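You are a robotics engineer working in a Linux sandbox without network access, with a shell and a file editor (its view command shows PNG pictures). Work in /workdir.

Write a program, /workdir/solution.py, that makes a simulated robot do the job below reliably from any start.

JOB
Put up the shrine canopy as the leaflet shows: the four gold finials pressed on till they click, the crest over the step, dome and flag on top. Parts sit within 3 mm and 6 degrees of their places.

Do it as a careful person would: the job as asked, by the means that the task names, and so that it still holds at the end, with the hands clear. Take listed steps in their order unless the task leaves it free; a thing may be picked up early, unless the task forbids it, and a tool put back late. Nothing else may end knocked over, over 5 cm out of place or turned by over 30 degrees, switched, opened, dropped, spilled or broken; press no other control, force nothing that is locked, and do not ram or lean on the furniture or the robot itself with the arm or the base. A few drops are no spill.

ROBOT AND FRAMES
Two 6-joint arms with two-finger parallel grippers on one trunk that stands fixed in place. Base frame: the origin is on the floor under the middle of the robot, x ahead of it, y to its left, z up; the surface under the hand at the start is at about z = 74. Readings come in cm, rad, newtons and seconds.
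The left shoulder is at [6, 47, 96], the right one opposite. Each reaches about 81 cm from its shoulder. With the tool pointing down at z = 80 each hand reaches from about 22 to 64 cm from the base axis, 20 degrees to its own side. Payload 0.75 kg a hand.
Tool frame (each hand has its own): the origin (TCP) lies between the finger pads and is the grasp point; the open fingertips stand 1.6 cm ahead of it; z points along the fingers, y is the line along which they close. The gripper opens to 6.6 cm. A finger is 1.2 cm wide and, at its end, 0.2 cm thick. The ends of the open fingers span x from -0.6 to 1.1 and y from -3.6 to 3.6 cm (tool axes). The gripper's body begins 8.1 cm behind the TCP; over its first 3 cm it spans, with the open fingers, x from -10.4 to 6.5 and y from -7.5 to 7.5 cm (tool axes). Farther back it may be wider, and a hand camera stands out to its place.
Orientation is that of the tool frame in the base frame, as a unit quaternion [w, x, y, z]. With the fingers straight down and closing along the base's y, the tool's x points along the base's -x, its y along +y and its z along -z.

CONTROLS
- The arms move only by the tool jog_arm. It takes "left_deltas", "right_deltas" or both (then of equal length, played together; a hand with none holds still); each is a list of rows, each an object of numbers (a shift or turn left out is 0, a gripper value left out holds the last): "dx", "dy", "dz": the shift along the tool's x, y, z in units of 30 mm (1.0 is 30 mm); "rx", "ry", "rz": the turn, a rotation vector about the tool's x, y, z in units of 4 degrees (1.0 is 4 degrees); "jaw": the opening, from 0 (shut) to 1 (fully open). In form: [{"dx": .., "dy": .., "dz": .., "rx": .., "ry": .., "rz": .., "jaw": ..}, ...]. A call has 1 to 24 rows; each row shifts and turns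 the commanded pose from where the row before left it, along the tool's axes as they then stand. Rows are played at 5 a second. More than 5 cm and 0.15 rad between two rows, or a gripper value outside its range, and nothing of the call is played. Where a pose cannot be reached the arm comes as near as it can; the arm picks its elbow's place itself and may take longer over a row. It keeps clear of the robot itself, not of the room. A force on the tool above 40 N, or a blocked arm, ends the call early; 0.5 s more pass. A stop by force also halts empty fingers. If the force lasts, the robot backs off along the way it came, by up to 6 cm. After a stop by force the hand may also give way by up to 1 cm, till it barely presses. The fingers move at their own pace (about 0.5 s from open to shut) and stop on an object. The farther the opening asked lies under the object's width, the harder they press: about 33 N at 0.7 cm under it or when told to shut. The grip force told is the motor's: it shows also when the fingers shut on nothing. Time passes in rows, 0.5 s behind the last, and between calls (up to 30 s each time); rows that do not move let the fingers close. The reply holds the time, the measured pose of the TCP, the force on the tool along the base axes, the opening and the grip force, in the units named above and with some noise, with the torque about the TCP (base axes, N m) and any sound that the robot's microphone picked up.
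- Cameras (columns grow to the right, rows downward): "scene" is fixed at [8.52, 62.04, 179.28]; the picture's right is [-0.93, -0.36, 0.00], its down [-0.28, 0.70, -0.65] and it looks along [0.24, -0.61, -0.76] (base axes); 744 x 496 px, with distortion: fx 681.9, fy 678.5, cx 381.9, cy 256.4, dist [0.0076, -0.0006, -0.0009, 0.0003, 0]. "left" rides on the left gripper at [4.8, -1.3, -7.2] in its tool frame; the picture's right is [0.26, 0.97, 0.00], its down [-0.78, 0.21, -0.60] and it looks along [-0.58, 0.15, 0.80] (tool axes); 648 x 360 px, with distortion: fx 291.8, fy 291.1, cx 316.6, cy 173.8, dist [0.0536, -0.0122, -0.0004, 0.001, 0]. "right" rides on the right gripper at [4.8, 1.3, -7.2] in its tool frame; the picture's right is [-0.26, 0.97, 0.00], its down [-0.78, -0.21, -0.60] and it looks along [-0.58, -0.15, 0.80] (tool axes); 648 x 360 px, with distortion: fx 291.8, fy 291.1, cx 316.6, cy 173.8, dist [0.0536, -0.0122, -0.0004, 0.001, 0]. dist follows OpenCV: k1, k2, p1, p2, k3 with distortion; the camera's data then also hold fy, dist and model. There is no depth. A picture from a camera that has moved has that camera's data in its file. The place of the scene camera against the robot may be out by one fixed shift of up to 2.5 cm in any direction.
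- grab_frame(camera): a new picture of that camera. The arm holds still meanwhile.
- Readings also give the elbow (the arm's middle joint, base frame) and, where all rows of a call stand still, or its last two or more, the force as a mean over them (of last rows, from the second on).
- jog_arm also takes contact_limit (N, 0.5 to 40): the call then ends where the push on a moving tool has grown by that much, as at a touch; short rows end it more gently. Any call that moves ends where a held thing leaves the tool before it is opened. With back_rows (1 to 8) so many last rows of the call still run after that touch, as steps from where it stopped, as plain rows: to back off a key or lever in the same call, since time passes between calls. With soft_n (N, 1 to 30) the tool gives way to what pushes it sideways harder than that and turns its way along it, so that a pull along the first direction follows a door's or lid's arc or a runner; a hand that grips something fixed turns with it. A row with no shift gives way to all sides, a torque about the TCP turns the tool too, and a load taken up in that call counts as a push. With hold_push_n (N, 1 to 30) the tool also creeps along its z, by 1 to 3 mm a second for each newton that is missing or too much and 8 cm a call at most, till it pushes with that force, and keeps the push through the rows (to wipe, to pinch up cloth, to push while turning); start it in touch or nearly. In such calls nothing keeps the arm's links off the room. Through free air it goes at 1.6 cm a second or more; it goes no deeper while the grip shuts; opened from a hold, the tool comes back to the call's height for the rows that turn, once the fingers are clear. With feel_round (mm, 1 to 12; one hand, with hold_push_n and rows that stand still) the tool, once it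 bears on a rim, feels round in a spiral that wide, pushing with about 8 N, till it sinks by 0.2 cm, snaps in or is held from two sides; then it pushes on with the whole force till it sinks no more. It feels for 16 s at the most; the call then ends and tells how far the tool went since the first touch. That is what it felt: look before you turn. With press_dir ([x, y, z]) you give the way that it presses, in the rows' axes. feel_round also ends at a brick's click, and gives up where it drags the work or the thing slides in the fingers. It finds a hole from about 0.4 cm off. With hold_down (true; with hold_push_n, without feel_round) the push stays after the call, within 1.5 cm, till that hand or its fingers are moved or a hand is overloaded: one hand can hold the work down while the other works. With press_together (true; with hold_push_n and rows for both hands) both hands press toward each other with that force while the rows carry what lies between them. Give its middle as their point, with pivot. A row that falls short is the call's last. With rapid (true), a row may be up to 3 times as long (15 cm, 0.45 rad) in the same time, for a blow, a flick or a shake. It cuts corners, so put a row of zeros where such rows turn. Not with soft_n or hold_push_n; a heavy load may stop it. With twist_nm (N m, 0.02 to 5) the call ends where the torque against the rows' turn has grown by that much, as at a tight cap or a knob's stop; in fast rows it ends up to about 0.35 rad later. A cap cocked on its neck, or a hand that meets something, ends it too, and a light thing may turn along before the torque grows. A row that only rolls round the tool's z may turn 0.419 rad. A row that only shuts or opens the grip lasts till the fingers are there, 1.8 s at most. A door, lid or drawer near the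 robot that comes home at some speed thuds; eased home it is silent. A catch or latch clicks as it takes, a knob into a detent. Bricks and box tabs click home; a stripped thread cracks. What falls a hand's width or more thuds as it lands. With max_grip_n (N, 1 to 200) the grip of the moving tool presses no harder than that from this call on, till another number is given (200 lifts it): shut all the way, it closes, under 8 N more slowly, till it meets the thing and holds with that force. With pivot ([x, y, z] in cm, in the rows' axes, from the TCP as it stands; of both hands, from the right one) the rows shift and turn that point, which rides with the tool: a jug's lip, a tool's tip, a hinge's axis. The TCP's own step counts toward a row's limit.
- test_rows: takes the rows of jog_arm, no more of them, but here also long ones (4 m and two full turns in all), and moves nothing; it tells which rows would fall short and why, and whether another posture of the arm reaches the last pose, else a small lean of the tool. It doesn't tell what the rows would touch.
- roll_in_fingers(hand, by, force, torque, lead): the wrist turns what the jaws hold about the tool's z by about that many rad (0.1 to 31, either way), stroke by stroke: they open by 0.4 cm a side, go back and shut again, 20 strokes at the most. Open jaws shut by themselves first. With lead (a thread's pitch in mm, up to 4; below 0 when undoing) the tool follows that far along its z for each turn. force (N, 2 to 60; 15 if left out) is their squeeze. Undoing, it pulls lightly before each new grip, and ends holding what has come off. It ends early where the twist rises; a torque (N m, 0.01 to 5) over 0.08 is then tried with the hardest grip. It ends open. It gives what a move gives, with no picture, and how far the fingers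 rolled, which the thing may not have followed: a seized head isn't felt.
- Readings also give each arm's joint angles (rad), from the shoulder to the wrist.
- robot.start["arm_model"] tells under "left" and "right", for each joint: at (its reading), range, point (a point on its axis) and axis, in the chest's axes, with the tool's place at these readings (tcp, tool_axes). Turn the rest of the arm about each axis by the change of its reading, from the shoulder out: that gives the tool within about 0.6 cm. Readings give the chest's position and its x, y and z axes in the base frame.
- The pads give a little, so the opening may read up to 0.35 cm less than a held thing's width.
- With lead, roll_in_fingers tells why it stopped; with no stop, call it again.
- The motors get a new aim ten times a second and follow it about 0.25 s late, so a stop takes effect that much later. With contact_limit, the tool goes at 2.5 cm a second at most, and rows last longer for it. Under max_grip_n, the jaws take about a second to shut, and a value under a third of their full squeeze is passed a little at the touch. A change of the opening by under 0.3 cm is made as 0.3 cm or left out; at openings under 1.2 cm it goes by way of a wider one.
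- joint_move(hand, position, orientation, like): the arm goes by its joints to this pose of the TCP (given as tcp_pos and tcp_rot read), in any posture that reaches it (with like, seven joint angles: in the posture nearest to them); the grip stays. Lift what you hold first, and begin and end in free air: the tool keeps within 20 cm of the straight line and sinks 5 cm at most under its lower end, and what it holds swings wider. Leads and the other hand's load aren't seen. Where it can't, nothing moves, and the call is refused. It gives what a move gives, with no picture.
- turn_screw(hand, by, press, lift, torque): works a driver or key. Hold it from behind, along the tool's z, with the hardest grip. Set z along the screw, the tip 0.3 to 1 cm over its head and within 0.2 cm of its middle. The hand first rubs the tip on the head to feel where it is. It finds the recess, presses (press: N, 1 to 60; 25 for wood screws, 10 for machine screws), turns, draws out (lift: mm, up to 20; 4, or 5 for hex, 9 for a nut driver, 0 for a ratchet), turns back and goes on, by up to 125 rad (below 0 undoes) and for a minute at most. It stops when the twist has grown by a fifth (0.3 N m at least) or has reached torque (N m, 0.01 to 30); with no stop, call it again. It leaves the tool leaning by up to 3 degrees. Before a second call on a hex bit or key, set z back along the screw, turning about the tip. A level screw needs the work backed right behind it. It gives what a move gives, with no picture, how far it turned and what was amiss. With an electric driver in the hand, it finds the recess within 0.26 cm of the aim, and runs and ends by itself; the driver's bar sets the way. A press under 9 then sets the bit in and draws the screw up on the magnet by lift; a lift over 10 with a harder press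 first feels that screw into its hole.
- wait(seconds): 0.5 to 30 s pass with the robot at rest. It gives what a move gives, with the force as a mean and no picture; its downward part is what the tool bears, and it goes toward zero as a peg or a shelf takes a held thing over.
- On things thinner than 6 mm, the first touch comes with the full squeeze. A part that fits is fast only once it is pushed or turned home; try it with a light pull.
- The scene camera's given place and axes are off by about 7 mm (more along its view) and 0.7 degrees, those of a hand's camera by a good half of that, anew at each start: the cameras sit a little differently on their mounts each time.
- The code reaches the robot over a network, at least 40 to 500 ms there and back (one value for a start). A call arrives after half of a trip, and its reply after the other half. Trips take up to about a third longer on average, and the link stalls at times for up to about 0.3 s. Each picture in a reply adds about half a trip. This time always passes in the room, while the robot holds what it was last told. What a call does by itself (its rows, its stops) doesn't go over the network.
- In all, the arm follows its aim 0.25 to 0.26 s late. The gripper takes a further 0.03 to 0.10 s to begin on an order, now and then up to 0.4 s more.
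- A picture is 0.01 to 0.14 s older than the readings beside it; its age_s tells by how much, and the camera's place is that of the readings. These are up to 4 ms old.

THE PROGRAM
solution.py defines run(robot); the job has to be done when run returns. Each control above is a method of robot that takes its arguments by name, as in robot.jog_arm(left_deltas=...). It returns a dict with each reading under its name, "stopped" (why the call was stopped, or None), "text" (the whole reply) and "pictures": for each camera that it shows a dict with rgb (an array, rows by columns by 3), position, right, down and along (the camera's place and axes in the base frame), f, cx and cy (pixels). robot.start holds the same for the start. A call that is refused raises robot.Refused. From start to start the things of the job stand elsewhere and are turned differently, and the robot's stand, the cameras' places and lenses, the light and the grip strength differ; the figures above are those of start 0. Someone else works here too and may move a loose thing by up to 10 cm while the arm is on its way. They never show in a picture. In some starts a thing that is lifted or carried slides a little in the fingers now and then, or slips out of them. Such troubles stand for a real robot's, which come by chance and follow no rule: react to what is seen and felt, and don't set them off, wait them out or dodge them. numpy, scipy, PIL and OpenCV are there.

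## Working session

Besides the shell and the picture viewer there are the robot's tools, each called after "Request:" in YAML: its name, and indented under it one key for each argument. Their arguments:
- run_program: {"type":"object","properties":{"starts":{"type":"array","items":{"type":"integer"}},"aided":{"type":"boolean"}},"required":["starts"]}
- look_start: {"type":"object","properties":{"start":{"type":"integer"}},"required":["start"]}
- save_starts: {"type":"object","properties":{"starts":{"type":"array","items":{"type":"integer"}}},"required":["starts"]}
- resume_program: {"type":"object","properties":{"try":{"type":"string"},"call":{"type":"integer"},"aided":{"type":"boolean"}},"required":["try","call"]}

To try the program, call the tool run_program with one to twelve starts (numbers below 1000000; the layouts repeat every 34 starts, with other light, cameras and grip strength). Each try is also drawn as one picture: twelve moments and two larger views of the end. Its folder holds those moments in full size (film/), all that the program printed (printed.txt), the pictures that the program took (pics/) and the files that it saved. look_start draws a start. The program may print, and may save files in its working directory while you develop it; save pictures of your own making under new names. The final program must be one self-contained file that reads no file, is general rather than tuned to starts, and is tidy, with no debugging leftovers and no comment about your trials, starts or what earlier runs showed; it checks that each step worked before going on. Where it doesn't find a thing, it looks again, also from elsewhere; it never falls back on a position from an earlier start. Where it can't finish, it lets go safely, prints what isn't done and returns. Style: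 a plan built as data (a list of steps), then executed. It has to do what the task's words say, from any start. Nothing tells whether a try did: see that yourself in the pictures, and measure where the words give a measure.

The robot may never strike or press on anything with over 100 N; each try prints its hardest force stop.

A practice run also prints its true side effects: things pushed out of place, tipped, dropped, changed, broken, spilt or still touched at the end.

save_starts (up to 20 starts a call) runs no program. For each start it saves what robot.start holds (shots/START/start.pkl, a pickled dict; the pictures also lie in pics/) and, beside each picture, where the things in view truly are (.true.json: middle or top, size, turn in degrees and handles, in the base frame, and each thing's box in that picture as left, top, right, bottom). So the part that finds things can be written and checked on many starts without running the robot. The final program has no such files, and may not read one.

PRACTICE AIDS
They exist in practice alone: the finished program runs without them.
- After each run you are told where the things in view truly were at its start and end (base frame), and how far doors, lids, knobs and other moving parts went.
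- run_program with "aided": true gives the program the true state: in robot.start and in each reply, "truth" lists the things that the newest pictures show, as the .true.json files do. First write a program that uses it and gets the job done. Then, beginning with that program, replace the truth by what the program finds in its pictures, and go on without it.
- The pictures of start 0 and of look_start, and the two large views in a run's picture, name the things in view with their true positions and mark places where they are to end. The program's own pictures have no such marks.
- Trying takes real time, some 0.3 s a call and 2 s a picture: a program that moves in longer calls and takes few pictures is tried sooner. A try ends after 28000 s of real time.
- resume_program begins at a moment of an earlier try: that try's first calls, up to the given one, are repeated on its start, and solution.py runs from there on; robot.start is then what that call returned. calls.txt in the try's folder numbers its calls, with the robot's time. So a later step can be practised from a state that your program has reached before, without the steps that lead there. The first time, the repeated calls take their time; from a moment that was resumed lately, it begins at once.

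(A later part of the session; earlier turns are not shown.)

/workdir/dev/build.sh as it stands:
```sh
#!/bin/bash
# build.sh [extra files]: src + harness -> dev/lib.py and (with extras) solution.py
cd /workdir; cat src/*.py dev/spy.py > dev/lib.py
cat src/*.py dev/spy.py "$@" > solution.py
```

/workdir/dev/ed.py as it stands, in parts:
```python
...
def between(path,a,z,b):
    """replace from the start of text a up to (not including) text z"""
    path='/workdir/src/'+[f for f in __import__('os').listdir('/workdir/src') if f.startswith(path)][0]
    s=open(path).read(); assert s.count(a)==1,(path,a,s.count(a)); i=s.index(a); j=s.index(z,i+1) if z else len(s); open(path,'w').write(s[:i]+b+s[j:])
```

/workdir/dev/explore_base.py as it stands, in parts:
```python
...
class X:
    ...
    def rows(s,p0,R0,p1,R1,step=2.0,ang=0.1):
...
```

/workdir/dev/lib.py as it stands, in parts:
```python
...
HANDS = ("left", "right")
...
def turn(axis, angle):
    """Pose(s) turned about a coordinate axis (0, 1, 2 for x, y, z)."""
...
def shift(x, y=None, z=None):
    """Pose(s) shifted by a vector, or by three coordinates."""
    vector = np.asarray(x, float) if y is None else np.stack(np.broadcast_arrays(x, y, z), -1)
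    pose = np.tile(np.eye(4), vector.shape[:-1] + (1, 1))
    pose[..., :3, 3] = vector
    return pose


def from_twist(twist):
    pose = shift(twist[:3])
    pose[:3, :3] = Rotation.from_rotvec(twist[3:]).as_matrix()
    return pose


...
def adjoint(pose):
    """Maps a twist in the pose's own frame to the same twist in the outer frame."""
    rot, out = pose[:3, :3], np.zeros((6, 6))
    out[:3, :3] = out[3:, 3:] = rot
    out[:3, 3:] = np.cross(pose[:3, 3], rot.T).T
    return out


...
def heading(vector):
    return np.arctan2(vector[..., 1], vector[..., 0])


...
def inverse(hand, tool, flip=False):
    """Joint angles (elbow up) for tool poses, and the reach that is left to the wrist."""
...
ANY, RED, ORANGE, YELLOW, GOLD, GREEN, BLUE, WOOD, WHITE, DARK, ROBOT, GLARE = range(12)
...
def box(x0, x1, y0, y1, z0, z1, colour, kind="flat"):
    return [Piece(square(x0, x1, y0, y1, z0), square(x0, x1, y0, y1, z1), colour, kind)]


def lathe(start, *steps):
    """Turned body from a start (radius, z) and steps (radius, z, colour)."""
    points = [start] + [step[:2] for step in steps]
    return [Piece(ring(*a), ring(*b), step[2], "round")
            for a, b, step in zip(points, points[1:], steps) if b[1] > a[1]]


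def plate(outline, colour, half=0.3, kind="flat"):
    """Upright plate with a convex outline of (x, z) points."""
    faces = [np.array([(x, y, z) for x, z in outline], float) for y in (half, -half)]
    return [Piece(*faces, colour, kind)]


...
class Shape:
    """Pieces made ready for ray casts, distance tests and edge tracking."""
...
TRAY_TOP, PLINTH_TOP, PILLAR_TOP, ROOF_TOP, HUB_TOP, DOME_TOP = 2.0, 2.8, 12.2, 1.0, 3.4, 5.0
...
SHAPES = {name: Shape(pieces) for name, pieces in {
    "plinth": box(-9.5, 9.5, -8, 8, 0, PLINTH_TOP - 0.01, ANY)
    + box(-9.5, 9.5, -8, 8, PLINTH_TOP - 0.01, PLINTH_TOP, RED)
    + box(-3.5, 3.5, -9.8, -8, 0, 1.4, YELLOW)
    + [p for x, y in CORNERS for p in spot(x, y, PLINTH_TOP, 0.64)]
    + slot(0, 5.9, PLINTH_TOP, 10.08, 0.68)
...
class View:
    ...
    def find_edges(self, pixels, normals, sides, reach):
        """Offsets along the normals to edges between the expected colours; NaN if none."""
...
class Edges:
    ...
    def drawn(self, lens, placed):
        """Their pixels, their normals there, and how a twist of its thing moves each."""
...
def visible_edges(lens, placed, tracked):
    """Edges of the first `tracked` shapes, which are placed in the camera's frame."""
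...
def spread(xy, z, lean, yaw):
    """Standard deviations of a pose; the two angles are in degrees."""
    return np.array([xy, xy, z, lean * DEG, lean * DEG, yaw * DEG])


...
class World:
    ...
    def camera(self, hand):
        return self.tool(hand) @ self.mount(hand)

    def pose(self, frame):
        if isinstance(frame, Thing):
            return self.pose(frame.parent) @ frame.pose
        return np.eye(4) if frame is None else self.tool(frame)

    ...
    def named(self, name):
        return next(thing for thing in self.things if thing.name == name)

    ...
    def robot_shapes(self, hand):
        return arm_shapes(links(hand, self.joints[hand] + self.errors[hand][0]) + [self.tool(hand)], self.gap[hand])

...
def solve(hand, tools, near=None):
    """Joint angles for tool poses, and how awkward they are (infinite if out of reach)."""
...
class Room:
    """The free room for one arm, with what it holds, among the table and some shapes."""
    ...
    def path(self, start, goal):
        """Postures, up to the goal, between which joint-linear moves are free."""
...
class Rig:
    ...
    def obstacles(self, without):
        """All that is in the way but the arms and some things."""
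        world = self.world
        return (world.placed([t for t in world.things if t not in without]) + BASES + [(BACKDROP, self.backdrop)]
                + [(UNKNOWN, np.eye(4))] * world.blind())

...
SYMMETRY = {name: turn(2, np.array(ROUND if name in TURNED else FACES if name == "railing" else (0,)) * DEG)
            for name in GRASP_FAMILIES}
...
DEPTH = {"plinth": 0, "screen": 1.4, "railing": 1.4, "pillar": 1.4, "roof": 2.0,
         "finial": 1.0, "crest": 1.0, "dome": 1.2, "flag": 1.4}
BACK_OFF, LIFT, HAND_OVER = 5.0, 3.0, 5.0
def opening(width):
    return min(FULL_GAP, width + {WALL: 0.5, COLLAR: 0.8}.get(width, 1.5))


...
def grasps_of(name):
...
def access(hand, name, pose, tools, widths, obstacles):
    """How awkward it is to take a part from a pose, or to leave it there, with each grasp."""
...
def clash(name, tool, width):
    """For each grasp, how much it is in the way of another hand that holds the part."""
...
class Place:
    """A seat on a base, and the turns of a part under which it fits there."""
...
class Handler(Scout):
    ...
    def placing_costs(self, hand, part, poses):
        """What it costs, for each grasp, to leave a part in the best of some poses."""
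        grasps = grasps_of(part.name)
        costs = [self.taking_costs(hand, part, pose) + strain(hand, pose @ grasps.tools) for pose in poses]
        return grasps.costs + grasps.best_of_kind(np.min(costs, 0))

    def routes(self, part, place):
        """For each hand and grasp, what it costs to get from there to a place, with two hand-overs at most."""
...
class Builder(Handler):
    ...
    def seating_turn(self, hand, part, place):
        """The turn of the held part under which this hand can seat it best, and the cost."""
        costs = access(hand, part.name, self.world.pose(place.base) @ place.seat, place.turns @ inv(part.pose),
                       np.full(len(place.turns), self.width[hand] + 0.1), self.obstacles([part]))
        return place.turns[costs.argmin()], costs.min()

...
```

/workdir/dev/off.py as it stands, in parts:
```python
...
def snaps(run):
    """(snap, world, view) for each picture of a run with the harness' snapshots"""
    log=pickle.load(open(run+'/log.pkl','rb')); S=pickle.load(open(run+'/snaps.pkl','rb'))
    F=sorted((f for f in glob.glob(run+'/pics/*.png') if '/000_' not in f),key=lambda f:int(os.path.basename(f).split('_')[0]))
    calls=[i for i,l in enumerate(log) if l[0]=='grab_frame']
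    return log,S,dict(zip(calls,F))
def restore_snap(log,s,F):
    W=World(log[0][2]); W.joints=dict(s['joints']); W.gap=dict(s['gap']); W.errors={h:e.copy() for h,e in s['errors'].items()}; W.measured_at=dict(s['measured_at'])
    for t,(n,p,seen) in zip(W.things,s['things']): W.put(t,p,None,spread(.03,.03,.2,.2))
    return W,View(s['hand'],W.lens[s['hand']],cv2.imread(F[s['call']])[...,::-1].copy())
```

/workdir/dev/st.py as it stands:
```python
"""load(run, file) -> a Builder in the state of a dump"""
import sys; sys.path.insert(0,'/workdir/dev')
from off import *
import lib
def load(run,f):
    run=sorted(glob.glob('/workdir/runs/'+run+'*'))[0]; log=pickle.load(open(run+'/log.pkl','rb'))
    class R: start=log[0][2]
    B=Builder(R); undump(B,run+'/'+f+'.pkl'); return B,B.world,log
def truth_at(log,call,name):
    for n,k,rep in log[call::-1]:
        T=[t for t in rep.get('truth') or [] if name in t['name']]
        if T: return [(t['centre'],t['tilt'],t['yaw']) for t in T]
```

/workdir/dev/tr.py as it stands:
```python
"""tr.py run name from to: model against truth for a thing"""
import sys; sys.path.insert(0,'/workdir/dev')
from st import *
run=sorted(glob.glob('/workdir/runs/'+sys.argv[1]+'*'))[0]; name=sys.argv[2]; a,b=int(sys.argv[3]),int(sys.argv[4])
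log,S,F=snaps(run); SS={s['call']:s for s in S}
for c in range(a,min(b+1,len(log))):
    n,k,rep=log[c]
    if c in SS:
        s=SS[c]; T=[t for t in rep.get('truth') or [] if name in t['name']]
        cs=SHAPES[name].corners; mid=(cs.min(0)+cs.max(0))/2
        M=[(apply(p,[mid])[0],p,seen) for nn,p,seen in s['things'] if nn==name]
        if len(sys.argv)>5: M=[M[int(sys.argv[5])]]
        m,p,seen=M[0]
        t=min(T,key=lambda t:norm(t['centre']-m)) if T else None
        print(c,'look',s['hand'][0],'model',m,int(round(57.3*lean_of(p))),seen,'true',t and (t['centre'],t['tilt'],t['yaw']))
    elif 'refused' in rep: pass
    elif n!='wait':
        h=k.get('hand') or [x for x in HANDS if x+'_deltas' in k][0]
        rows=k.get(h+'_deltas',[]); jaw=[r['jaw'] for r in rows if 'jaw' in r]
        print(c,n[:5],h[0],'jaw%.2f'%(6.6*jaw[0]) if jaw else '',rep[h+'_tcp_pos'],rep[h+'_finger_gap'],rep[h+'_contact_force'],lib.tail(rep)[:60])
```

View /workdir/tmp/m1.png

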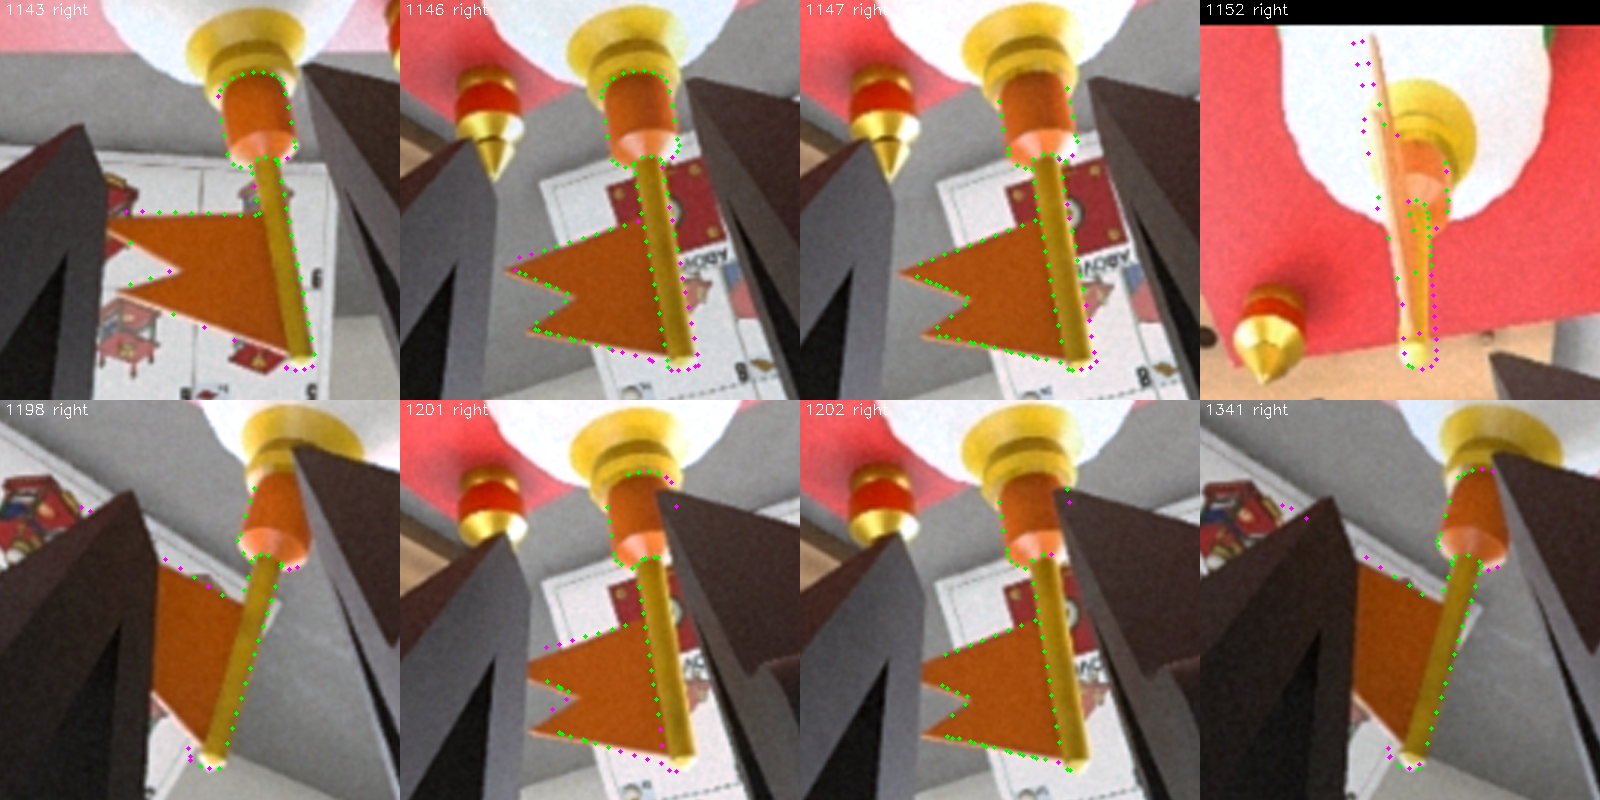

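```bash
cd /workdir && cat tmp/fitdim.py; cat tmp/collect.py | head -30; cat dev/ed.py
```

```text
import sys; sys.path.insert(0,'/workdir/dev')
from off import *
import lib
from scipy.spatial import cKDTree
V=pickle.load(open('tmp/views.pkl','rb'))
ROB=[FINGERS[0],FINGERS[1],PALM,ARM]
def L(p,cols,**k):
    p=np.reshape(p,(-1,2)); return lathe(tuple(p[0]),*[(r,z,c) for (r,z),c in zip(p[1:],cols)])
Y,G,R_,W_,O=YELLOW,GREEN,RED,WHITE,ORANGE
exec(open('tmp/models.py').read())
def fit(name,build,p0,sig,iters=6):
    p=np.array(p0,float); p0=p.copy(); sig=np.broadcast_to(sig,p.shape).astype(float); X={}
    use=[v for v in V if any(n==name and (lambda m:m[2]>2 and m[2]<45 and abs(m[0])<1.2*m[2] and abs(m[1])<.7*m[2])(apply(inv(v['cam'])@q,[SHAPES[name].middle])[0]) for n,q,_ in v['things'])]
    use=use[::max(1,len(use)//70)]
    for it in range(iters):
        S=Shape(build(p)); lib.SHAPES[name]=S; tree=cKDTree(S.points); D=[]
        for k in range(len(p)):
            q=p.copy(); q[k]+=1e-5; S2=Shape(build(q))
            if S2.points.shape!=S.points.shape: q[k]-=2e-5; S2=Shape(build(q)); D.append((S.points-S2.points)/1e-5 if S2.points.shape==S.points.shape else 0*S.points)
            else: D.append((S2.points-S.points)/1e-5)
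        D=np.array(D); H=np.diag(1/sig**2); g=(p0-p)/sig**2; back=[]; tot=[0,0,0,0]
        for i,v in enumerate(use):
            n=len(v['things']); x=X.setdefault(i,np.zeros(6*n+6)); cam=v['cam']@from_twist(x[-6:])
            poses=[inv(cam)@q@from_twist(x[6*k:6*k+6]) for k,(_,q,_) in enumerate(v['things'])]
            placed=[(lib.SHAPES[t[0]],q) for t,q in zip(v['things'],poses)]+[(ROB[k],inv(v['cam'])@q) for k,q in v['robot']]
            e=visible_edges(v['lens'],placed,n)
            if len(e.owners)<10: continue
            view=v.setdefault('view',None) or View(v['hand'],v['lens'],v['rgb'])
            px,nr,rows=e.drawn(v['lens'],placed); o=view.find_edges(px,nr,e.sides,np.full(len(px),4.5 if it<2 else 2.5)); ok=np.isfinite(o); o=np.nan_to_num(o)
            A=np.zeros((len(px),len(x))); J=np.zeros((len(px),len(p))); prior=[]
            for k,(nm,q,held) in enumerate(v['things']):
                m=e.owners==k; A[m,6*k:6*k+6]=rows[m]; A[m,-6:]=-rows[m]@adjoint(inv(poses[k]))
                prior+=list(spread(.2,.2,2,2) if held or nm=='flag' else spread(.04,.002,.3 if nm not in('tray','plinth','roof','dome') else .01,.3))
                if nm==name and m.any():
                    idx=tree.query(e.points[m])[1]; J[m]=np.einsum('pnk,nk->np',D[:,idx],rows[m,:3]); tot[0]+=(ok&(abs(o)<.6))[m].sum(); tot[1]+=m.sum()
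            prior=np.r_[prior,spread(.1,.1,.2,.2)]
            w=ok/((1 if it<2 else .35)**2+o**2)*.3
            Hx=A.T*w@A+np.diag(1/prior**2); gx=A.T@(w*o)-x/prior**2; B=A.T*w@J; K=np.linalg.solve(Hx,np.c_[B,gx])
            H+=J.T*w@J-B.T@K[:,:-1]; g+=J.T@(w*o)-B.T@K[:,-1]; back.append((i,K))
        d=np.linalg.solve(H,g); p+=d
        for i,K in back: X[i]+=K[:,-1]-K[:,:-1]@d
        print(name,it,len(use),'good %.2f of %d'%(tot[0]/tot[1],tot[1]),'step %.3f'%abs(d).max())
    sd=np.sqrt(np.diag(inv(H)))
    print('  '.join('%.2f>%.3f(%d)'%(a,b,1000*c) for a,b,c in zip(p0,p,sd)))
    return p
for name in sys.argv[1:]: fit(name,*MODELS[name])
import sys; sys.path.insert(0,'/workdir/dev')
from off import *
out=[]
def keep(W,v,tag):
    out.append(dict(tag=tag,hand=v.hand,lens=v.lens,rgb=np.clip(v.image,0,255).astype(np.uint8),cam=W.camera(v.hand),robot=[(k,p) for k,(s,p) in zip((0,1,0,1,2,3),W.robot_shapes(v.hand)[:2]+W.robot_shapes(OTHER[v.hand]))],
        things=[(t.name,W.pose(t),t.parent is not None and t.parent in HANDS) for t in W.things]))
for run in ['006_start18','006_start6','006_start30','006_start21','014_start18']:
    log=pickle.load(open('runs/'+run+'/log.pkl','rb')); st=log[0][2]
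    truth=st.get('truth')
    if truth is None:
        import json; truth=json.load(open(glob.glob('shots/%s/pics/*scene.true.json'%run.split('start')[1])[0]))
        truth=truth if isinstance(truth,list) else truth['things']
    W=World(st); add_truth(W,truth); W.things.pop()
    if run.endswith('18'): cal18(W)
    L=list(pics('runs/'+run)); L=[l for l in L if l[1] in HANDS]
    for rep_ in range(2):
        for name,h,rep,pic in L:
            v=view_of(W,h,rep,pic); W.update(v)
            if rep_: keep(W,v,run+name)
    print(run,len(L),errs(W),[t.seen for t in W.things][:6])
log,S,F=snaps('runs/019_start18')
for s in S[:0]:
    W,v=restore_snap(log,s,F); W.things=[t for t in W.things if t.name!='leaflet']; keep(W,v,'019_%d'%s['call'])
    tool=W.tool('left')
    out[-1]['things']=[(n,p,abs(p[2,3]-76)>.1 and abs(p[2,3]-76.8)>.1 and n in('pillar','screen','railing')) for n,p,_ in out[-1]['things']]
pickle.dump(out,open('tmp/views.pkl','wb')); print(len(out))
def sub(path,a,b):
    path='/workdir/src/'+[f for f in __import__('os').listdir('/workdir/src') if f.startswith(path)][0]
    s=open(path).read(); assert s.count(a)==1,(path,a,s.count(a)); open(path,'w').write(s.replace(a,b))
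def between(path,a,z,b):
    """replace from the start of text a up to (not including) text z"""
    path='/workdir/src/'+[f for f in __import__('os').listdir('/workdir/src') if f.startswith(path)][0]
    s=open(path).read(); assert s.count(a)==1,(path,a,s.count(a)); i=s.index(a); j=s.index(z,i+1) if z else len(s); open(path,'w').write(s[:i]+b+s[j:])
```

```bash
cd /workdir && cat > tmp/fitflag.py <<'E'
import sys; sys.path.insert(0,'/workdir/dev')
from off import *
import lib
from scipy.spatial import cKDTree
def build(p):
    rc,zc,zk,rp,zt,z0,x1,z1,xn,zn,x2,z2,z3,h,rk=p
    zm=z0+(z3-z0)*.44
    return (lathe((0.15,-1.4),(0.25,-1.3,YELLOW),(0.25,0,YELLOW),(rc,0,ORANGE),(rc,zc,ORANGE),(rk,zk,ORANGE),(rp,zk+1e-3,YELLOW),(rp,zt,YELLOW))
      +plate([(0.2,z0),(x1,z1),(xn,zn),(0.2,zm)],ORANGE,h)+plate([(0.2,zm),(xn,zn),(x2,z2),(0.2,z3)],ORANGE,h))
p0=np.array([.64,1.3,1.6,.25,5.5,2.7,3.35,2.45,1.85,3.65,2.85,3.95,5.45,.06,.27]); sig=np.array([.05,.1,.1,.03,.15,.2,.2,.2,.2,.2,.2,.2,.2,.03,.05])
use=[]
for run in sorted(glob.glob('runs/030_*')+glob.glob('runs/029_*')):
    if not os.path.exists(run+'/snaps.pkl'): continue
    log,S,F=snaps(run); got=[]
    for s in S[::-1]:
        P={n:(p,seen) for n,p,seen in s['things']}
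        d=inv(P['dome'][0]@shift(0,0,DOME_TOP))@P['flag'][0]
        if norm(d[:3,3])>.3 or P['dome'][0][2,3]<90: break
        if P['flag'][1][1]>30 and P['dome'][1][1]>20 and min(s['gap'].values())>1.9: got.append(s)
    for s in got[:6]:
        W,v=restore_snap(log,s,F); fl,dm=W.named('flag'),W.named('dome')
        yaw=heading(W.named('plinth').pose[:,0]); top=dm.pose@shift(0,0,DOME_TOP)
        fl.pose=shift(top[:3,3])@turn(2,yaw)
        things=[fl,dm,W.named('roof')]
        use.append(dict(view=v,cam=W.camera(v.hand),things=[(t.name,t.pose) for t in things],robot=W.robot_shapes(v.hand)[:2]))
print(len(use))
p=p0.copy(); X={}
for it in range(7):
    S=Shape(build(p)); lib.SHAPES['flag']=S; tree=cKDTree(S.points); D=[]
    for k in range(len(p)):
        q=p.copy(); q[k]+=1e-5; S2=Shape(build(q)); D.append((S2.points-S.points)/1e-5 if S2.points.shape==S.points.shape else 0*S.points)
    D=np.array(D); H=np.diag(1/sig**2); g=(p0-p)/sig**2; back=[]; tot=[0,0]
    for i,v in enumerate(use):
        view=v['view']; x=X.setdefault(i,np.zeros(12)); cam=v['cam']@from_twist(x[-6:])
        poses=[inv(cam)@q@(from_twist(x[:6]) if k==0 else np.eye(4)) for k,(_,q) in enumerate(v['things'])]
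        placed=[(lib.SHAPES[t[0]],q) for t,q in zip(v['things'],poses)]+[(s,inv(v['cam'])@q) for s,q in v['robot']]
        e=visible_edges(view.lens,placed,3)
        px,nr,mv=e.drawn(view.lens,placed); rows=np.einsum('ni,nij->nj',nr,mv)
        o=view.find_edges(px,nr,e.sides,np.full(len(px),4.5 if it<3 else 2.5)); ok=np.isfinite(o); o=np.nan_to_num(o)
        A=np.zeros((len(px),12)); J=np.zeros((len(px),len(p)))
        for k in range(3):
            m=e.owners==k; A[m,-6:]=-rows[m]@adjoint(inv(poses[k]))
            if k==0 and m.any():
                A[m,:6]=rows[m]; idx=tree.query(e.points[m])[1]; J[m]=np.einsum('pnk,nk->np',D[:,idx],rows[m,:3]); tot[0]+=(ok&(abs(o)<.8))[m].sum(); tot[1]+=m.sum()
        prior=np.r_[spread(.04,.015,.6,1.8),spread(.1,.1,.2,.2)]
        w=ok/((1 if it<3 else .4)**2+o**2)*.3
        Hx=A.T*w@A+np.diag(1/prior**2); gx=A.T@(w*o)-x/prior**2; B=A.T*w@J; K=np.linalg.solve(Hx,np.c_[B,gx])
        H+=J.T*w@J-B.T@K[:,:-1]; g+=J.T@(w*o)-B.T@K[:,-1]; back.append((i,K))
    d=np.linalg.solve(H,g); p+=d
    for i,K in back: X[i]+=K[:,-1]-K[:,:-1]@d
    print(it,'good %.2f of %d'%(tot[0]/tot[1],tot[1]),'step %.3f'%abs(d).max())
print('  '.join('%s %.2f>%.3f(%d)'%(n,a,b,1000*c) for n,a,b,c in zip('rc,zc,zk,rp,zt,z0,x1,z1,xn,zn,x2,z2,z3,h,rk'.split(','),p0,p,np.sqrt(np.diag(inv(H))))))
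print(np.mean([x[:6] for x in X.values()],0)*(1,1,1,57,57,57),np.std([x[:6] for x in X.values()],0)*(1,1,1,57,57,57))
E
OMP_NUM_THREADS=1 python3 tmp/fitflag.py; grep -h -A8 'saffron' shots/27/pics/000_scene.true.json | head -40 | tr -d '\n ' | cut -c1-400
```

```text
84
0 good 0.42 of 5861 step 0.193
1 good 0.69 of 5949 step 0.032
2 good 0.76 of 5861 step 0.025
3 good 0.80 of 5850 step 0.013
4 good 0.81 of 5892 step 0.011
5 good 0.81 of 5897 step 0.009
6 good 0.81 of 5913 step 0.004
rc 0.64>0.610(1)  zc 1.30>1.304(6)  zk 1.60>1.585(5)  rp 0.25>0.217(1)  zt 5.50>5.379(5)  z0 2.70>2.581(6)  x1 3.35>3.302(10)  z1 2.45>2.600(7)  xn 1.85>1.739(17)  zn 3.65>3.673(9)  x2 2.85>2.954(10)  z2 3.95>3.973(7)  z3 5.45>5.226(8)  h 0.06>0.029(2)  rk 0.27>0.234(3)
[-0.    0.01 -0.    0.06  0.03 -0.66] [0.02 0.02 0.   0.16 0.15 1.06]
{"time_s":0.0,"things":[{"name":"canopyplinth","centre":[49.9,-25.6,75.4],"size":[19.0,17.8,2.8],"yaw":-91.0,"tilt":0,"foot_top_z":[74.0,76.8],"box":[343,194,493,307]},{"name":"pillar","centre":[52.6,9.3,82.4],"size":[2.2,2.2,15.6],"yaw":-96.0,"tilt":0,"foot_top_z":[74.6,90.2],"box":[299,80,316,150]},{"name":"pillar","centre":[52.0,3.7,82.4],"size":[2.2,2.2,15.6],"yaw":-96.0,"tilt":0,"foot_top_z":
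```

```bash
cd /workdir && python3 - <<'E'
import sys; sys.path.insert(0,'dev')
from ed import *
between('20','''    "flag": lathe(''','''    "parts tray": box(''','''    "flag": lathe((0.15, -1.4), (0.25, -1.3, YELLOW), (0.25, 0, YELLOW), (0.61, 0, ORANGE), (0.61, 1.3, ORANGE),
                  (0.22, 1.6, ORANGE), (0.22, 5.39, YELLOW))
    + plate([(0.2, 2.58), (3.3, 2.6), (1.75, 3.67), (0.2, 3.75)], ORANGE, 0.04)
    + plate([(0.2, 3.75), (1.75, 3.67), (2.95, 3.97), (0.2, 5.23)], ORANGE, 0.04),
''')
E
bash dev/build.sh; awk '/== flag/{f=1} f' runs/030_start23/log.txt | grep -v ' close ' | cut -c1-200 | head -70
```

```text
1024 == flag t 1431.7 cpu 200
1024 flag right 717 cost 22.2 115.0 [0.   1.27 0.36]
1055 !! TROUBLE the flag is not where it was | fit bring fetch hand_over reach_for insist
1057 REFUSED joint_move it found no way there; nothing moved
1063 REFUSED joint_move it found no way there; nothing moved
1070    confirm flag [True, True]
1085 REFUSED joint_move it found no way there; nothing moved
1132 REFUSED joint_move it found no way there; nothing moved
1134 REFUSED joint_move it found no way there; nothing moved
1140 REFUSED joint_move it found no way there; nothing moved
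1191 REFUSED joint_move it found no way there; nothing moved
1193 REFUSED joint_move it found no way there; nothing moved
1243 REFUSED joint_move it found no way there; nothing moved
1245 REFUSED joint_move it found no way there; nothing moved
1251 REFUSED joint_move it found no way there; nothing moved
1289 !! TROUBLE found no grasp in which the flag can be seated | fit bring fetch
1299 REFUSED joint_move it found no way there; nothing moved
1402 REFUSED joint_move it found no way there; nothing moved
1404 REFUSED joint_move it found no way there; nothing moved
1422 REFUSED joint_move it found no way there; nothing moved
1452 REFUSED joint_move it found no way there; nothing moved
1454 REFUSED joint_move it found no way there; nothing moved
1496 !! TROUBLE found no grasp in which the flag can be seated | fit bring fetch
1552 REFUSED joint_move it found no way there; nothing moved
1563    tip [ 0.05 -0.2   3.14] rot [0.13 0.42 0.48] [6.3, 1.3, -3.6] 19/61 8/71 2/3 28/33 [([36.4, -26.3, 104.6], 4)]
1563 !! TROUBLE the flag is not where it was | fit bring run approach watch measure insist
1571    confirm flag [True, True]
1585    tip [-0.22 -0.05  2.98] rot [2.51 1.65 3.57] [-1.3, -0.9, 2.4] 28/55 26/61 7/8 29/33 [([36.5, -25.4, 104.1], 3)]
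1588    tip [-0.05 -0.18  1.35] rot [-2.93  2.54  2.2 ] [2.2, -2.1, 4.0] 20/57 43/67 5/5 29/33 [([36.5, -25.7, 102.3], 1)]
1593    tip [ 0.33  0.16 -0.01] rot [-2.78  0.23  3.49] [0.2, 0.8, 8.1] 37/50 35/55 11/13 27/30 [([36.8, -25.7, 100.9], 1)]
1597    tip [0.15 0.24 1.3 ] rot [ 1.48 -1.41  0.72] [9.7, -0.7, -2.8] 38/51 41/57 2/3 27/33 [([36.4, -25.3, 102.1], 3)]
1602    tip [-0.07  0.02 -0.46] rot [ 2.07 -0.37  0.52] [2.1, 0.2, 4.9] 40/48 46/60 3/3 29/34 [([36.2, -25.2, 100.4], 3)]
1605    tip [-0.02 -0.03 -1.4 ] rot [ 0.33 -0.97  0.26] [1.9, 0.9, 4.9] 38/47 35/47 1/2 19/29 [([36.2, -25.3, 99.5], 1)]
1610    seated [-0.01 -0.02  0.01 -0.11  0.18  1.09] 46/53 50/64 [([36.2, -25.3, 99.4], 0)]
1621    confirm flag [True, True]
1621 == look the shrine over t 2256.1 cpu 251
1633    final crest [ 0.08  0.    0.01 -0.29  0.3  -0.61]
1633    final flag [-0.03 -0.01 -0.   -0.02  0.19  1.4 ]
1635 END t 2281.8 cpu 253
```

```bash
cd /workdir && python3 dev/tr.py 030_start23 flag 1024 1200 | cut -c1-150 | awk '/look/ || /jaw/' | head -70; grep -n "find the parts\|\[('parts" runs/030_start23/log.txt | cut -c1-420
```

```text
1024 look l model [ 34.84 -82.12  74.54] 94 (0, 0) true ([35.6, -81.9, 74.4], 96, -144.0)
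1029 jog_a r jaw2.10 [36.5, -23.96, 103.85] 2.09 [5.8, 4.4, -0.4] 
1033 look r model [ 34.82 -82.09  74.55] 94 (67, 88) true ([35.6, -81.9, 74.4], 96, -144.0)
1036 look r model [ 34.82 -82.09  74.56] 94 (67, 97) true ([35.6, -81.9, 74.4], 96, -144.0)
1040 jog_a r jaw0.00 [36.87, -82.73, 75.73] 1.15 [4.7, -5.9, 2.0] 
1042 look r model [ 34.76 -82.08  78.89] 94 (62, 79) true ([35.6, -81.9, 78.7], 94, -145.0)
1047 look r model [41.09 15.31 96.67] 61 (26, 76) true ([41.0, 15.7, 96.5], 57, 112.0)
1050 look l model [40.99 15.33 96.45] 60 (25, 58) true ([40.9, 15.7, 96.3], 57, 111.0)
1051 jog_a l jaw2.00 [37.32, 18.1, 101.82] 2.02 [-4.5, 2.6, 0.2] 
1055 look l model [40.92 15.29 96.18] 60 (13, 58) true ([40.9, 15.7, 96.0], 58, 111.0)
1067 look l model [ 24.97 -48.6  106.57] 112 (18, 30) true ([25.6, -48.6, 105.9], 108, -79.0)
1070 look l model [ 24.91 -48.59 106.62] 107 (24, 27) true ([25.5, -48.6, 105.9], 108, -79.0)
1079 look r model [48.48 -0.5  93.13] 135 (39, 71) true ([48.5, 0.0, 92.8], 137, -34.0)
1083 look l model [48.41 -0.47 93.24] 138 (28, 57) true ([48.5, 0.2, 92.8], 137, -33.0)
1084 jog_a l jaw2.00 [44.13, 7.01, 91.11] 2.02 [2.3, -0.6, 4.4] 
1089 look l model [48.42 -0.43 93.18] 138 (17, 56) true ([48.5, 0.2, 92.8], 137, -33.0)
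1092 look l model [48.43 -0.44 93.15] 138 (21, 68) true ([48.5, 0.2, 92.7], 137, -33.0)
1095 jog_a l jaw0.00 [46.05, 0.02, 91.12] 0.25 [-7.1, 7.7, 5.4] 
1096 jog_a r jaw2.75 [47.49, 1.77, 95.28] 2.77 [5.5, 6.4, 3.3] 
1098 look r model [48.46 -0.38 93.  ] 135 (63, 78) true ([48.4, -0.2, 93.0], 137, -54.0)
1099 look l model [48.51 -0.34 92.94] 134 (24, 24) true ([48.4, -0.2, 93.0], 137, -54.0)
1105 look l model [ 44.87   2.12 102.63] 84 (26, 27) true ([44.6, 2.4, 102.9], 88, -77.0)
1108 look r model [ 44.95   2.47 102.77] 89 (53, 67) true ([44.6, 2.5, 102.9], 88, -77.0)
1109 jog_a r jaw2.10 [41.53, -0.89, 107.62] 2.05 [-6.1, -6.2, -0.3] 
1114 look r model [ 44.92   2.55 102.88] 89 (50, 64) true ([44.6, 2.6, 103.0], 88, -77.0)
1118 look r model [ 44.92   2.59 102.96] 89 (51, 59) true ([44.6, 2.6, 103.1], 88, -77.0)
1120 jog_a r jaw0.00 [44.41, 3.97, 101.71] 1.15 [-8.3, -7.2, 2.2] 
1121 jog_a l jaw1.85 [42.1, 3.27, 102.4] 1.8 [0.4, -0.3, 0.8] 
1123 look l model [ 45.01   2.41 103.06] 88 (42, 61) true ([44.6, 2.7, 103.1], 88, -78.0)
1124 look r model [ 44.92   2.51 103.02] 88 (52, 57) true ([44.6, 2.7, 103.1], 88, -78.0)
1130 look r model [ 38.81  -4.64 104.87] 43 (42, 58) true ([38.7, -4.6, 105.1], 43, -61.0)
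1138 look l model [ 38.71  -4.77 105.1 ] 44 (43, 62) true ([38.7, -4.7, 105.2], 43, -61.0)
1139 jog_a l jaw2.00 [33.73, 1.15, 100.57] 2.12 [0.1, 1.1, -2.1] 
1144 look l model [ 38.7   -4.79 105.19] 44 (34, 40) true ([38.6, -4.7, 105.4], 43, -62.0)
1146 look l model [ 38.72  -4.83 105.28] 43 (31, 41) true ([38.6, -4.7, 105.4], 43, -62.0)
1150 jog_a l jaw0.00 [36.83, -3.13, 105.98] 0.18 [0.6, -0.9, 0.4] 
1151 jog_a r jaw2.75 [38.97, -4.73, 103.47] 2.77 [5.0, 4.2, -0.7] 
1153 look r model [ 38.72  -4.8  105.53] 43 (35, 64) true ([38.6, -4.7, 105.7], 43, -62.0)
1154 look l model [ 38.7   -4.76 105.42] 44 (23, 32) true ([38.6, -4.7, 105.7], 43, -62.0)
1160 look l model [34.68 12.93 96.2 ] 13 (28, 33) true ([34.6, 13.0, 96.3], 13, -73.0)
1164 look r model [34.74 13.05 96.3 ] 14 (47, 61) true ([34.5, 13.1, 96.4], 13, -73.0)
1165 jog_a r jaw2.10 [31.46, 7.69, 99.47] 2.09 [0.5, -1.3, 2.1] 
1170 look r model [34.75 13.14 96.4 ] 14 (48, 59) true ([34.5, 13.1, 96.4], 13, -73.0)
1174 look r model [34.72 13.15 96.46] 13 (56, 68) true ([34.5, 13.2, 96.5], 13, -73.0)
1177 jog_a r jaw0.00 [33.22, 13.78, 94.35] 1.15 [-9.8, -15.0, 1.7] 
1178 jog_a l jaw1.78 [33.9, 14.92, 98.04] 1.76 [4.4, -2.5, -9.7] 
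1180 look l model [34.8  13.12 96.49] 11 (32, 43) true ([34.5, 13.2, 96.6], 14, -73.0)
1181 look r model [34.78 13.15 96.49] 12 (42, 55) true ([34.5, 13.2, 96.6], 14, -73.0)
1188 look r model [ 45.24 -12.96  99.68] 34 (44, 57) true ([45.3, -12.9, 99.9], 34, -63.0)
1197 look l model [ 45.18 -13.09  99.88] 34 (54, 79) true ([45.2, -13.0, 100.1], 34, -63.0)
1198 jog_a l jaw2.00 [40.2, -7.19, 95.65] 2.09 [1.2, -1.6, 1.6] 
1:   0 == find the parts t 0.0 cpu 1
6:  75 [('parts tray', array([48.67,  0.11, 74.  ]), -89), ('roof tray', array([ 45.87, -57.7 ,  74.02]), -90), ('plinth', array([ 50.75, -31.67,  74.01]), -79), ('dome', array([ 32.82, -31.84,  75.29]), -14), ('flag', array([ 31.73, -42.57,  74.77]), -168)]
```

```bash
cd /workdir && python3 tmp/z1.py 030_start23 flag 1037 1046 1049 1055 1070 1098 1110 1150 1160 1210 1563 1571
```

```text
(no output)
```

View /workdir/tmp/m1.png

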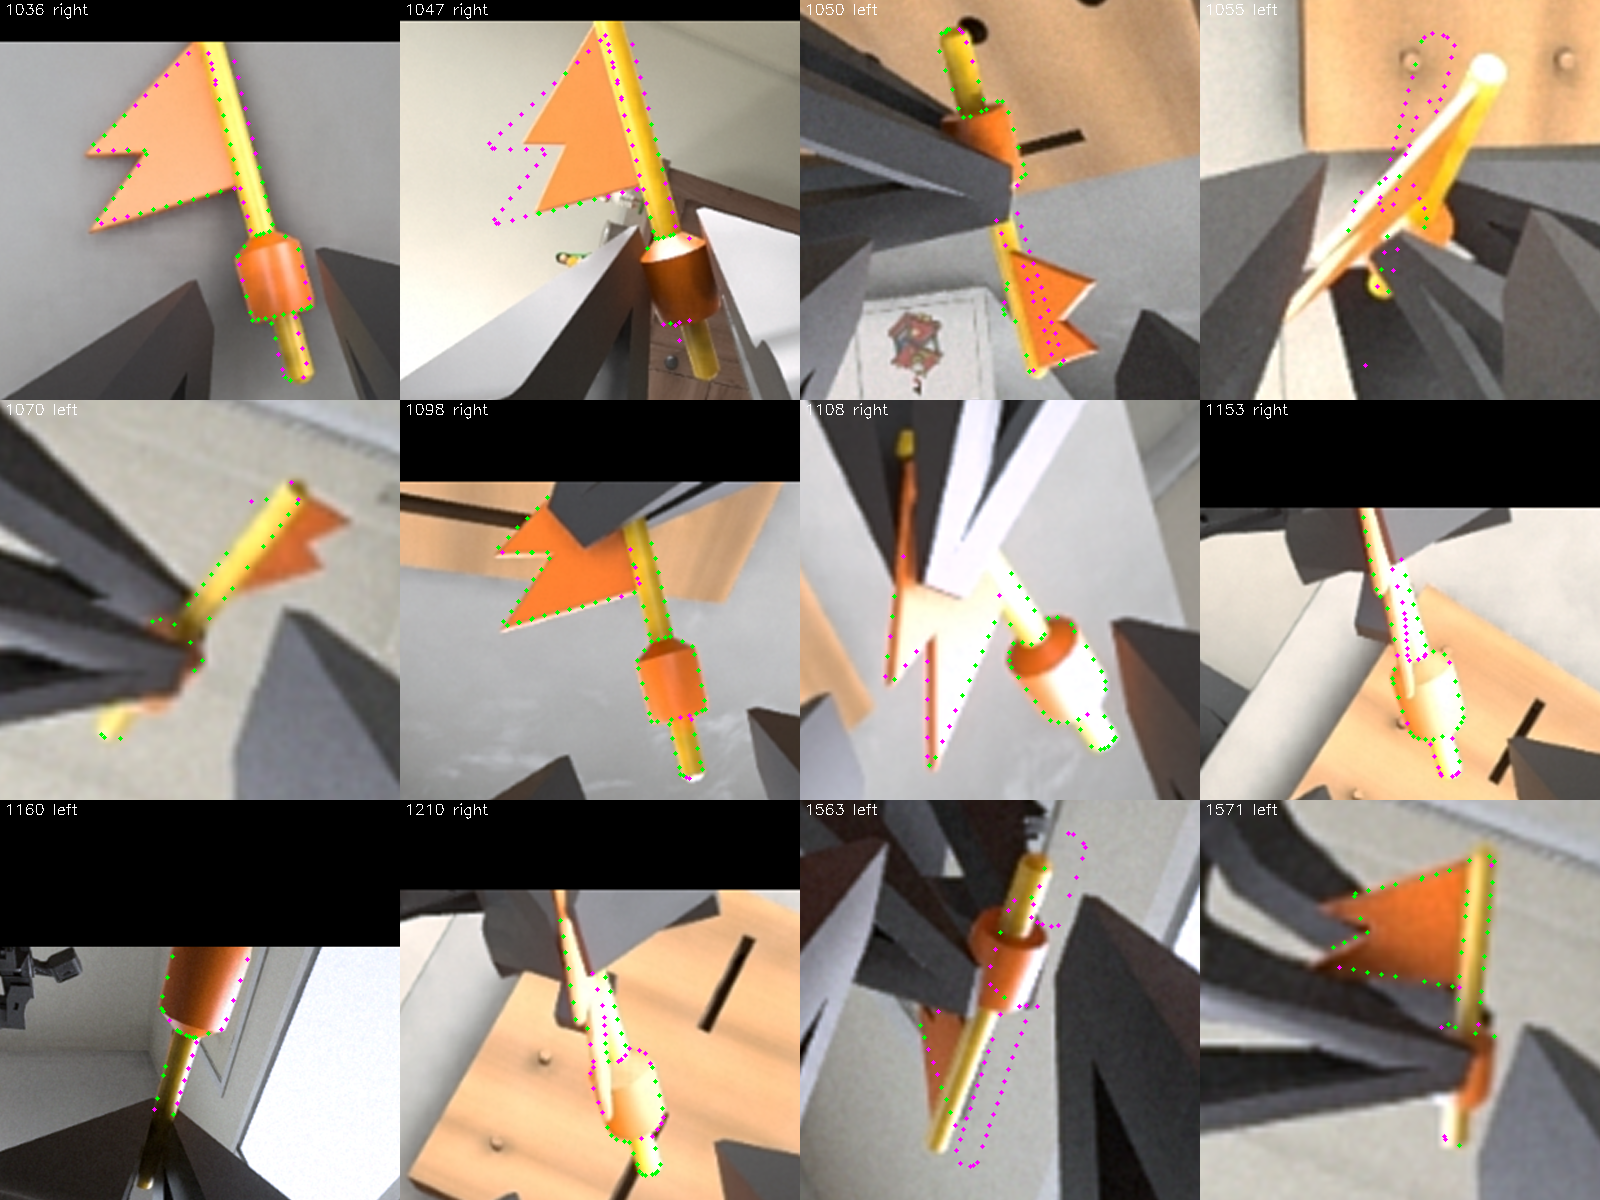

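```bash
cd /workdir && cat > tmp/f2.py <<'E'
import sys; sys.path.insert(0,'/workdir/dev')
from st import *
B,W,log=load('030_start23','trouble_1289')
fl=W.named('flag'); place=Place(W.named('dome'),shift(0,0,DOME_TOP),SYMMETRY['flag'])
print(W.pose(place.base)[:3,3],fl.parent,B.setbacks,B.width)
g=grasps_of('flag'); base=W.pose(place.base)@place.seat
for h in HANDS:
    c=B.placing_costs(h,fl,base[None])
    o=np.argsort(c)[:10]
    print(h,np.isfinite(c).sum())
    for k in o: print('  ',k,'%.1f'%c[k],g.tools[k][:3,3],g.tools[k][:3,2],g.widths[k],g.costs[k], 'access %.1f'%access(h,'flag',base,g.tools[k:k+1],g.widths[k:k+1],B.obstacles([fl]))[0])
print(inv(fl.pose)[:3,3],inv(fl.pose)[:3,2],B.seating_turn(fl.parent,fl,place)[1])
r=B.routes(fl,place)
for h in HANDS: print(h,np.sort(r[h])[:10],np.argsort(r[h])[:10])
E
python3 tmp/f2.py; grep -n "plinth\|flag" runs/030_start23/log.txt | head -12 | cut -c1-200
```

```text
[ 36.06 -24.06  92.55] right Counter() {'left': 0.22, 'right': 1.15}
left 0
   0 inf [0.  0.  1.8] [ 0.  0. -1.] 1.3 0.0 access inf
   1 inf [-0.3   0.    1.76] [ 0.26  0.   -0.97] 1.3 0.0 access inf
   2 inf [-0.3   0.    1.76] [ 0.26  0.   -0.97] 1.3 0.0 access inf
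   3 inf [-0.57  0.    1.65] [ 0.5   0.   -0.87] 1.3 0.0 access inf
   4 inf [-0.57  0.    1.65] [ 0.5   0.   -0.87] 1.3 0.0 access inf
   5 inf [-0.81  0.    1.46] [ 0.71  0.   -0.71] 1.3 0.0 access inf
   6 inf [-0.81  0.    1.46] [ 0.71  0.   -0.71] 1.3 0.0 access inf
   7 inf [-1.    0.    1.23] [ 0.87  0.   -0.5 ] 1.3 0.0 access inf
   8 inf [-1.    0.    1.23] [ 0.87  0.   -0.5 ] 1.3 0.0 access inf
   9 inf [-1.11  0.    0.95] [ 0.97  0.   -0.26] 1.3 0.0 access inf
right 72
   144 0.9 [0.  0.  1.8] [ 0.  0. -1.] 1.3 0.0 access 0.9
   152 0.9 [0.  0.  1.8] [ 0.  0. -1.] 1.3 0.0 access 0.9
   171 0.9 [0.  0.  1.8] [ 0.  0. -1.] 1.3 0.0 access 0.9
   317 1.0 [0.  0.  4.9] [ 0.  0. -1.] 0.5 1.0 access 0.0
   19 1.0 [0.  0.  1.8] [ 0.  0. -1.] 1.3 0.0 access 1.0
   0 1.1 [0.  0.  1.8] [ 0.  0. -1.] 1.3 0.0 access 1.1
   306 1.1 [-0.13  0.    4.88] [ 0.26  0.   -0.97] 0.5 1.0 access 0.1
   318 1.2 [ 0.13 -0.    4.88] [-0.26  0.   -0.97] 0.5 1.0 access 0.2
   285 1.2 [0.  0.  1.8] [ 0.  0. -1.] 1.3 0.0 access 1.2
   304 1.3 [0.  0.  4.9] [ 0.  0. -1.] 0.5 1.0 access 0.3
[1.04 0.04 0.73] [-0.98 -0.01 -0.17] inf
left [6.13 6.13 6.13 6.13 6.13 6.13 6.13 6.13 6.13 6.13] [ 86  17 111  99 169 302 283 177 130 136]
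right [0.87 0.89 0.92 1.04 1.05 1.1  1.12 1.15 1.16 1.25] [144 152 171 317  19   0 306 318 285 304]
2:  66    relocated flag 49.6 [ 31.75 -42.57  74.63] 98.2865174599065
3:  69    confirm flag [True, True]
5:  75 == get the flag out of the way t 127.7 cpu 33
6:  75 [('parts tray', array([48.67,  0.11, 74.  ]), -89), ('roof tray', array([ 45.87, -57.7 ,  74.02]), -90), ('plinth', array([ 50.75, -31.67,  74.01]), -79), ('dome', array([ 32.82, -31.84,  75.29
7:  75 flag right 215 cost 0.7 105.0 [0.   1.11 0.35]
15:  97    relocated flag 46.8 [ 33.4  -73.48  74.95] 86.0873273324963
16:  98    confirm flag [None, True, True]
30: 135 == draw the plinth within reach t 245.5 cpu 94
43: 175 == get the flag out of the way t 295.1 cpu 96
44: 175 flag right 226 cost 0.5 90.0 [-0.3   1.11  0.65]
53: 205    confirm flag [True, True]
67: 232 flag right 213 cost 0.9 90.0 [0.   1.15 0.65]
```

```bash
cd /workdir && cat >> tmp/f2.py <<'E'
c=B.placing_costs('right',fl,base[None]); tool=inv(fl.pose)
for k in np.nonzero(np.isfinite(c))[0]:
    if g.tools[k][2,2]>-.8: print('  ',k,'%.1f'%c[k],g.tools[k][:3,3],g.tools[k][:3,2],g.tools[k][:3,0],g.widths[k],g.costs[k])
print(tool)
at=base@tool; j,cc=solve('right',at); print(j,cc,inverse('right',at)[1])
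for near in (at @ shift(0, 0, -BACK_OFF), shift(0, 0, DEPTH['flag'] + LIFT) @ at): print(solve('right',near,j))
room=Room('right',B.obstacles([fl]),(1.25,opening(1.25))); print(room.at(j))
cl=clash('flag',tool,1.25); o=np.argsort(cl+r['left'])[:12]
for k in o: print('  L',k,'%.1f %.1f'%(cl[k],r['left'][k]),g.tools[k][:3,3],g.tools[k][:3,2],g.tools[k][:3,0],g.widths[k])
E
python3 tmp/f2.py | tail -n +27
```

```text
   6 7.6 [-0.81  0.    1.46] [ 0.71  0.   -0.71] [0.71 0.   0.71] 1.3 0.0
   25 7.5 [-0.79 -0.21  1.46] [ 0.68  0.18 -0.71] [0.68 0.18 0.71] 1.3 0.0
   43 7.5 [-0.7  -0.41  1.46] [ 0.61  0.35 -0.71] [0.61 0.35 0.71] 1.3 0.0
   60 7.6 [-0.57 -0.57  1.46] [ 0.5   0.5  -0.71] [0.5  0.5  0.71] 1.3 0.0
   75 7.6 [-0.41 -0.7   1.46] [ 0.35  0.61 -0.71] [0.35 0.61 0.71] 1.3 0.0
   88 7.7 [-0.21 -0.79  1.46] [ 0.18  0.68 -0.71] [0.18 0.68 0.71] 1.3 0.0
   101 7.7 [-0.   -0.81  1.46] [ 0.    0.71 -0.71] [-0.    0.71  0.71] 1.3 0.0
   158 7.7 [ 0.81 -0.    1.46] [-0.71  0.   -0.71] [-0.71 -0.    0.71] 1.3 0.0
   322 2.0 [ 0.35 -0.    4.75] [-0.71  0.   -0.71] [ 0.71 -0.   -0.71] 0.5 1.0
   323 2.0 [ 0.35 -0.    4.75] [-0.71  0.   -0.71] [-0.71 -0.    0.71] 0.5 1.0
   324 2.8 [ 0.43 -0.    4.65] [-0.87  0.   -0.5 ] [ 0.5  -0.   -0.87] 0.5 1.0
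   325 2.7 [ 0.43 -0.    4.65] [-0.87  0.   -0.5 ] [-0.5  -0.    0.87] 0.5 1.0
   326 3.8 [ 0.48 -0.    4.53] [-0.97  0.   -0.26] [ 0.26 -0.   -0.97] 0.5 1.0
   327 3.6 [ 0.48 -0.    4.53] [-0.97  0.   -0.26] [-0.26 -0.    0.97] 0.5 1.0
   328 4.5 [ 0.5 -0.   4.4] [-1.  0. -0.] [ 0. -0. -1.] 0.5 1.0
   329 4.7 [ 0.5 -0.   4.4] [-1.  0. -0.] [-0. -0.  1.] 0.5 1.0
   471 10.3 [-1.11 -0.64  0.88] [ 0.85  0.49 -0.17] [0.15 0.09 0.98] 1.3 0.8
   482 10.8 [-0.64 -1.11  0.88] [ 0.49  0.85 -0.17] [-0.09 -0.15 -0.98] 1.3 0.8
   483 10.4 [-0.64 -1.11  0.88] [ 0.49  0.85 -0.17] [0.09 0.15 0.98] 1.3 0.8
   489 11.0 [-0.33 -1.24  0.88] [ 0.25  0.95 -0.17] [0.04 0.17 0.98] 1.3 0.8
   495 11.2 [-0.   -1.28  0.88] [ 0.    0.98 -0.17] [-0.    0.17  0.98] 1.3 0.8
   501 11.0 [ 0.33 -1.24  0.88] [-0.25  0.95 -0.17] [-0.04  0.17  0.98] 1.3 0.8
   519 10.7 [ 1.28 -0.    0.88] [-0.98  0.   -0.17] [-0.17 -0.    0.98] 1.3 0.8
[[-0.17 -0.01 -0.98  1.04]
 [-0.01  1.   -0.01  0.04]
 [ 0.98  0.01 -0.17  0.73]
 [ 0.    0.    0.    1.  ]]
[0.07 0.16 2.28 1.52 1.39 0.7 ] 0.600244371923568 30.013468293364976
(array([-0.09,  0.14,  2.27,  1.39,  1.5 ,  0.72]), np.float64(0.45127590241698945))
(array([0.07, 0.04, 2.24, 1.49, 1.4 , 0.86]), np.float64(0.3602403807040917))
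-0.28158265352249146
  L 315 0.3 16.0 [-0.5  0.   4.4] [ 1.  0. -0.] [-0.  0. -1.] 0.5
  L 314 0.5 16.2 [-0.48  0.    4.53] [ 0.97  0.   -0.26] [0.26 0.   0.97] 0.5
  L 313 0.5 16.2 [-0.48  0.    4.53] [ 0.97  0.   -0.26] [-0.26  0.   -0.97] 0.5
  L 308 0.5 16.2 [-0.25  0.    4.83] [ 0.5   0.   -0.87] [0.87 0.   0.5 ] 0.5
  L 307 0.5 16.2 [-0.25  0.    4.83] [ 0.5   0.   -0.87] [-0.87  0.   -0.5 ] 0.5
  L 310 0.6 16.3 [-0.35  0.    4.75] [ 0.71  0.   -0.71] [0.71 0.   0.71] 0.5
  L 312 0.6 16.3 [-0.43  0.    4.65] [ 0.87  0.   -0.5 ] [0.5  0.   0.87] 0.5
  L 309 0.6 16.3 [-0.35  0.    4.75] [ 0.71  0.   -0.71] [-0.71  0.   -0.71] 0.5
  L 311 0.6 16.3 [-0.43  0.    4.65] [ 0.87  0.   -0.5 ] [-0.5   0.   -0.87] 0.5
  L 316 0.6 16.3 [-0.5  0.   4.4] [ 1.  0. -0.] [0. 0. 1.] 0.5
  L 305 0.7 16.4 [-0.13  0.    4.88] [ 0.26  0.   -0.97] [-0.97  0.   -0.26] 0.5
  L 306 0.7 16.4 [-0.13  0.    4.88] [ 0.26  0.   -0.97] [0.97 0.   0.26] 0.5
```

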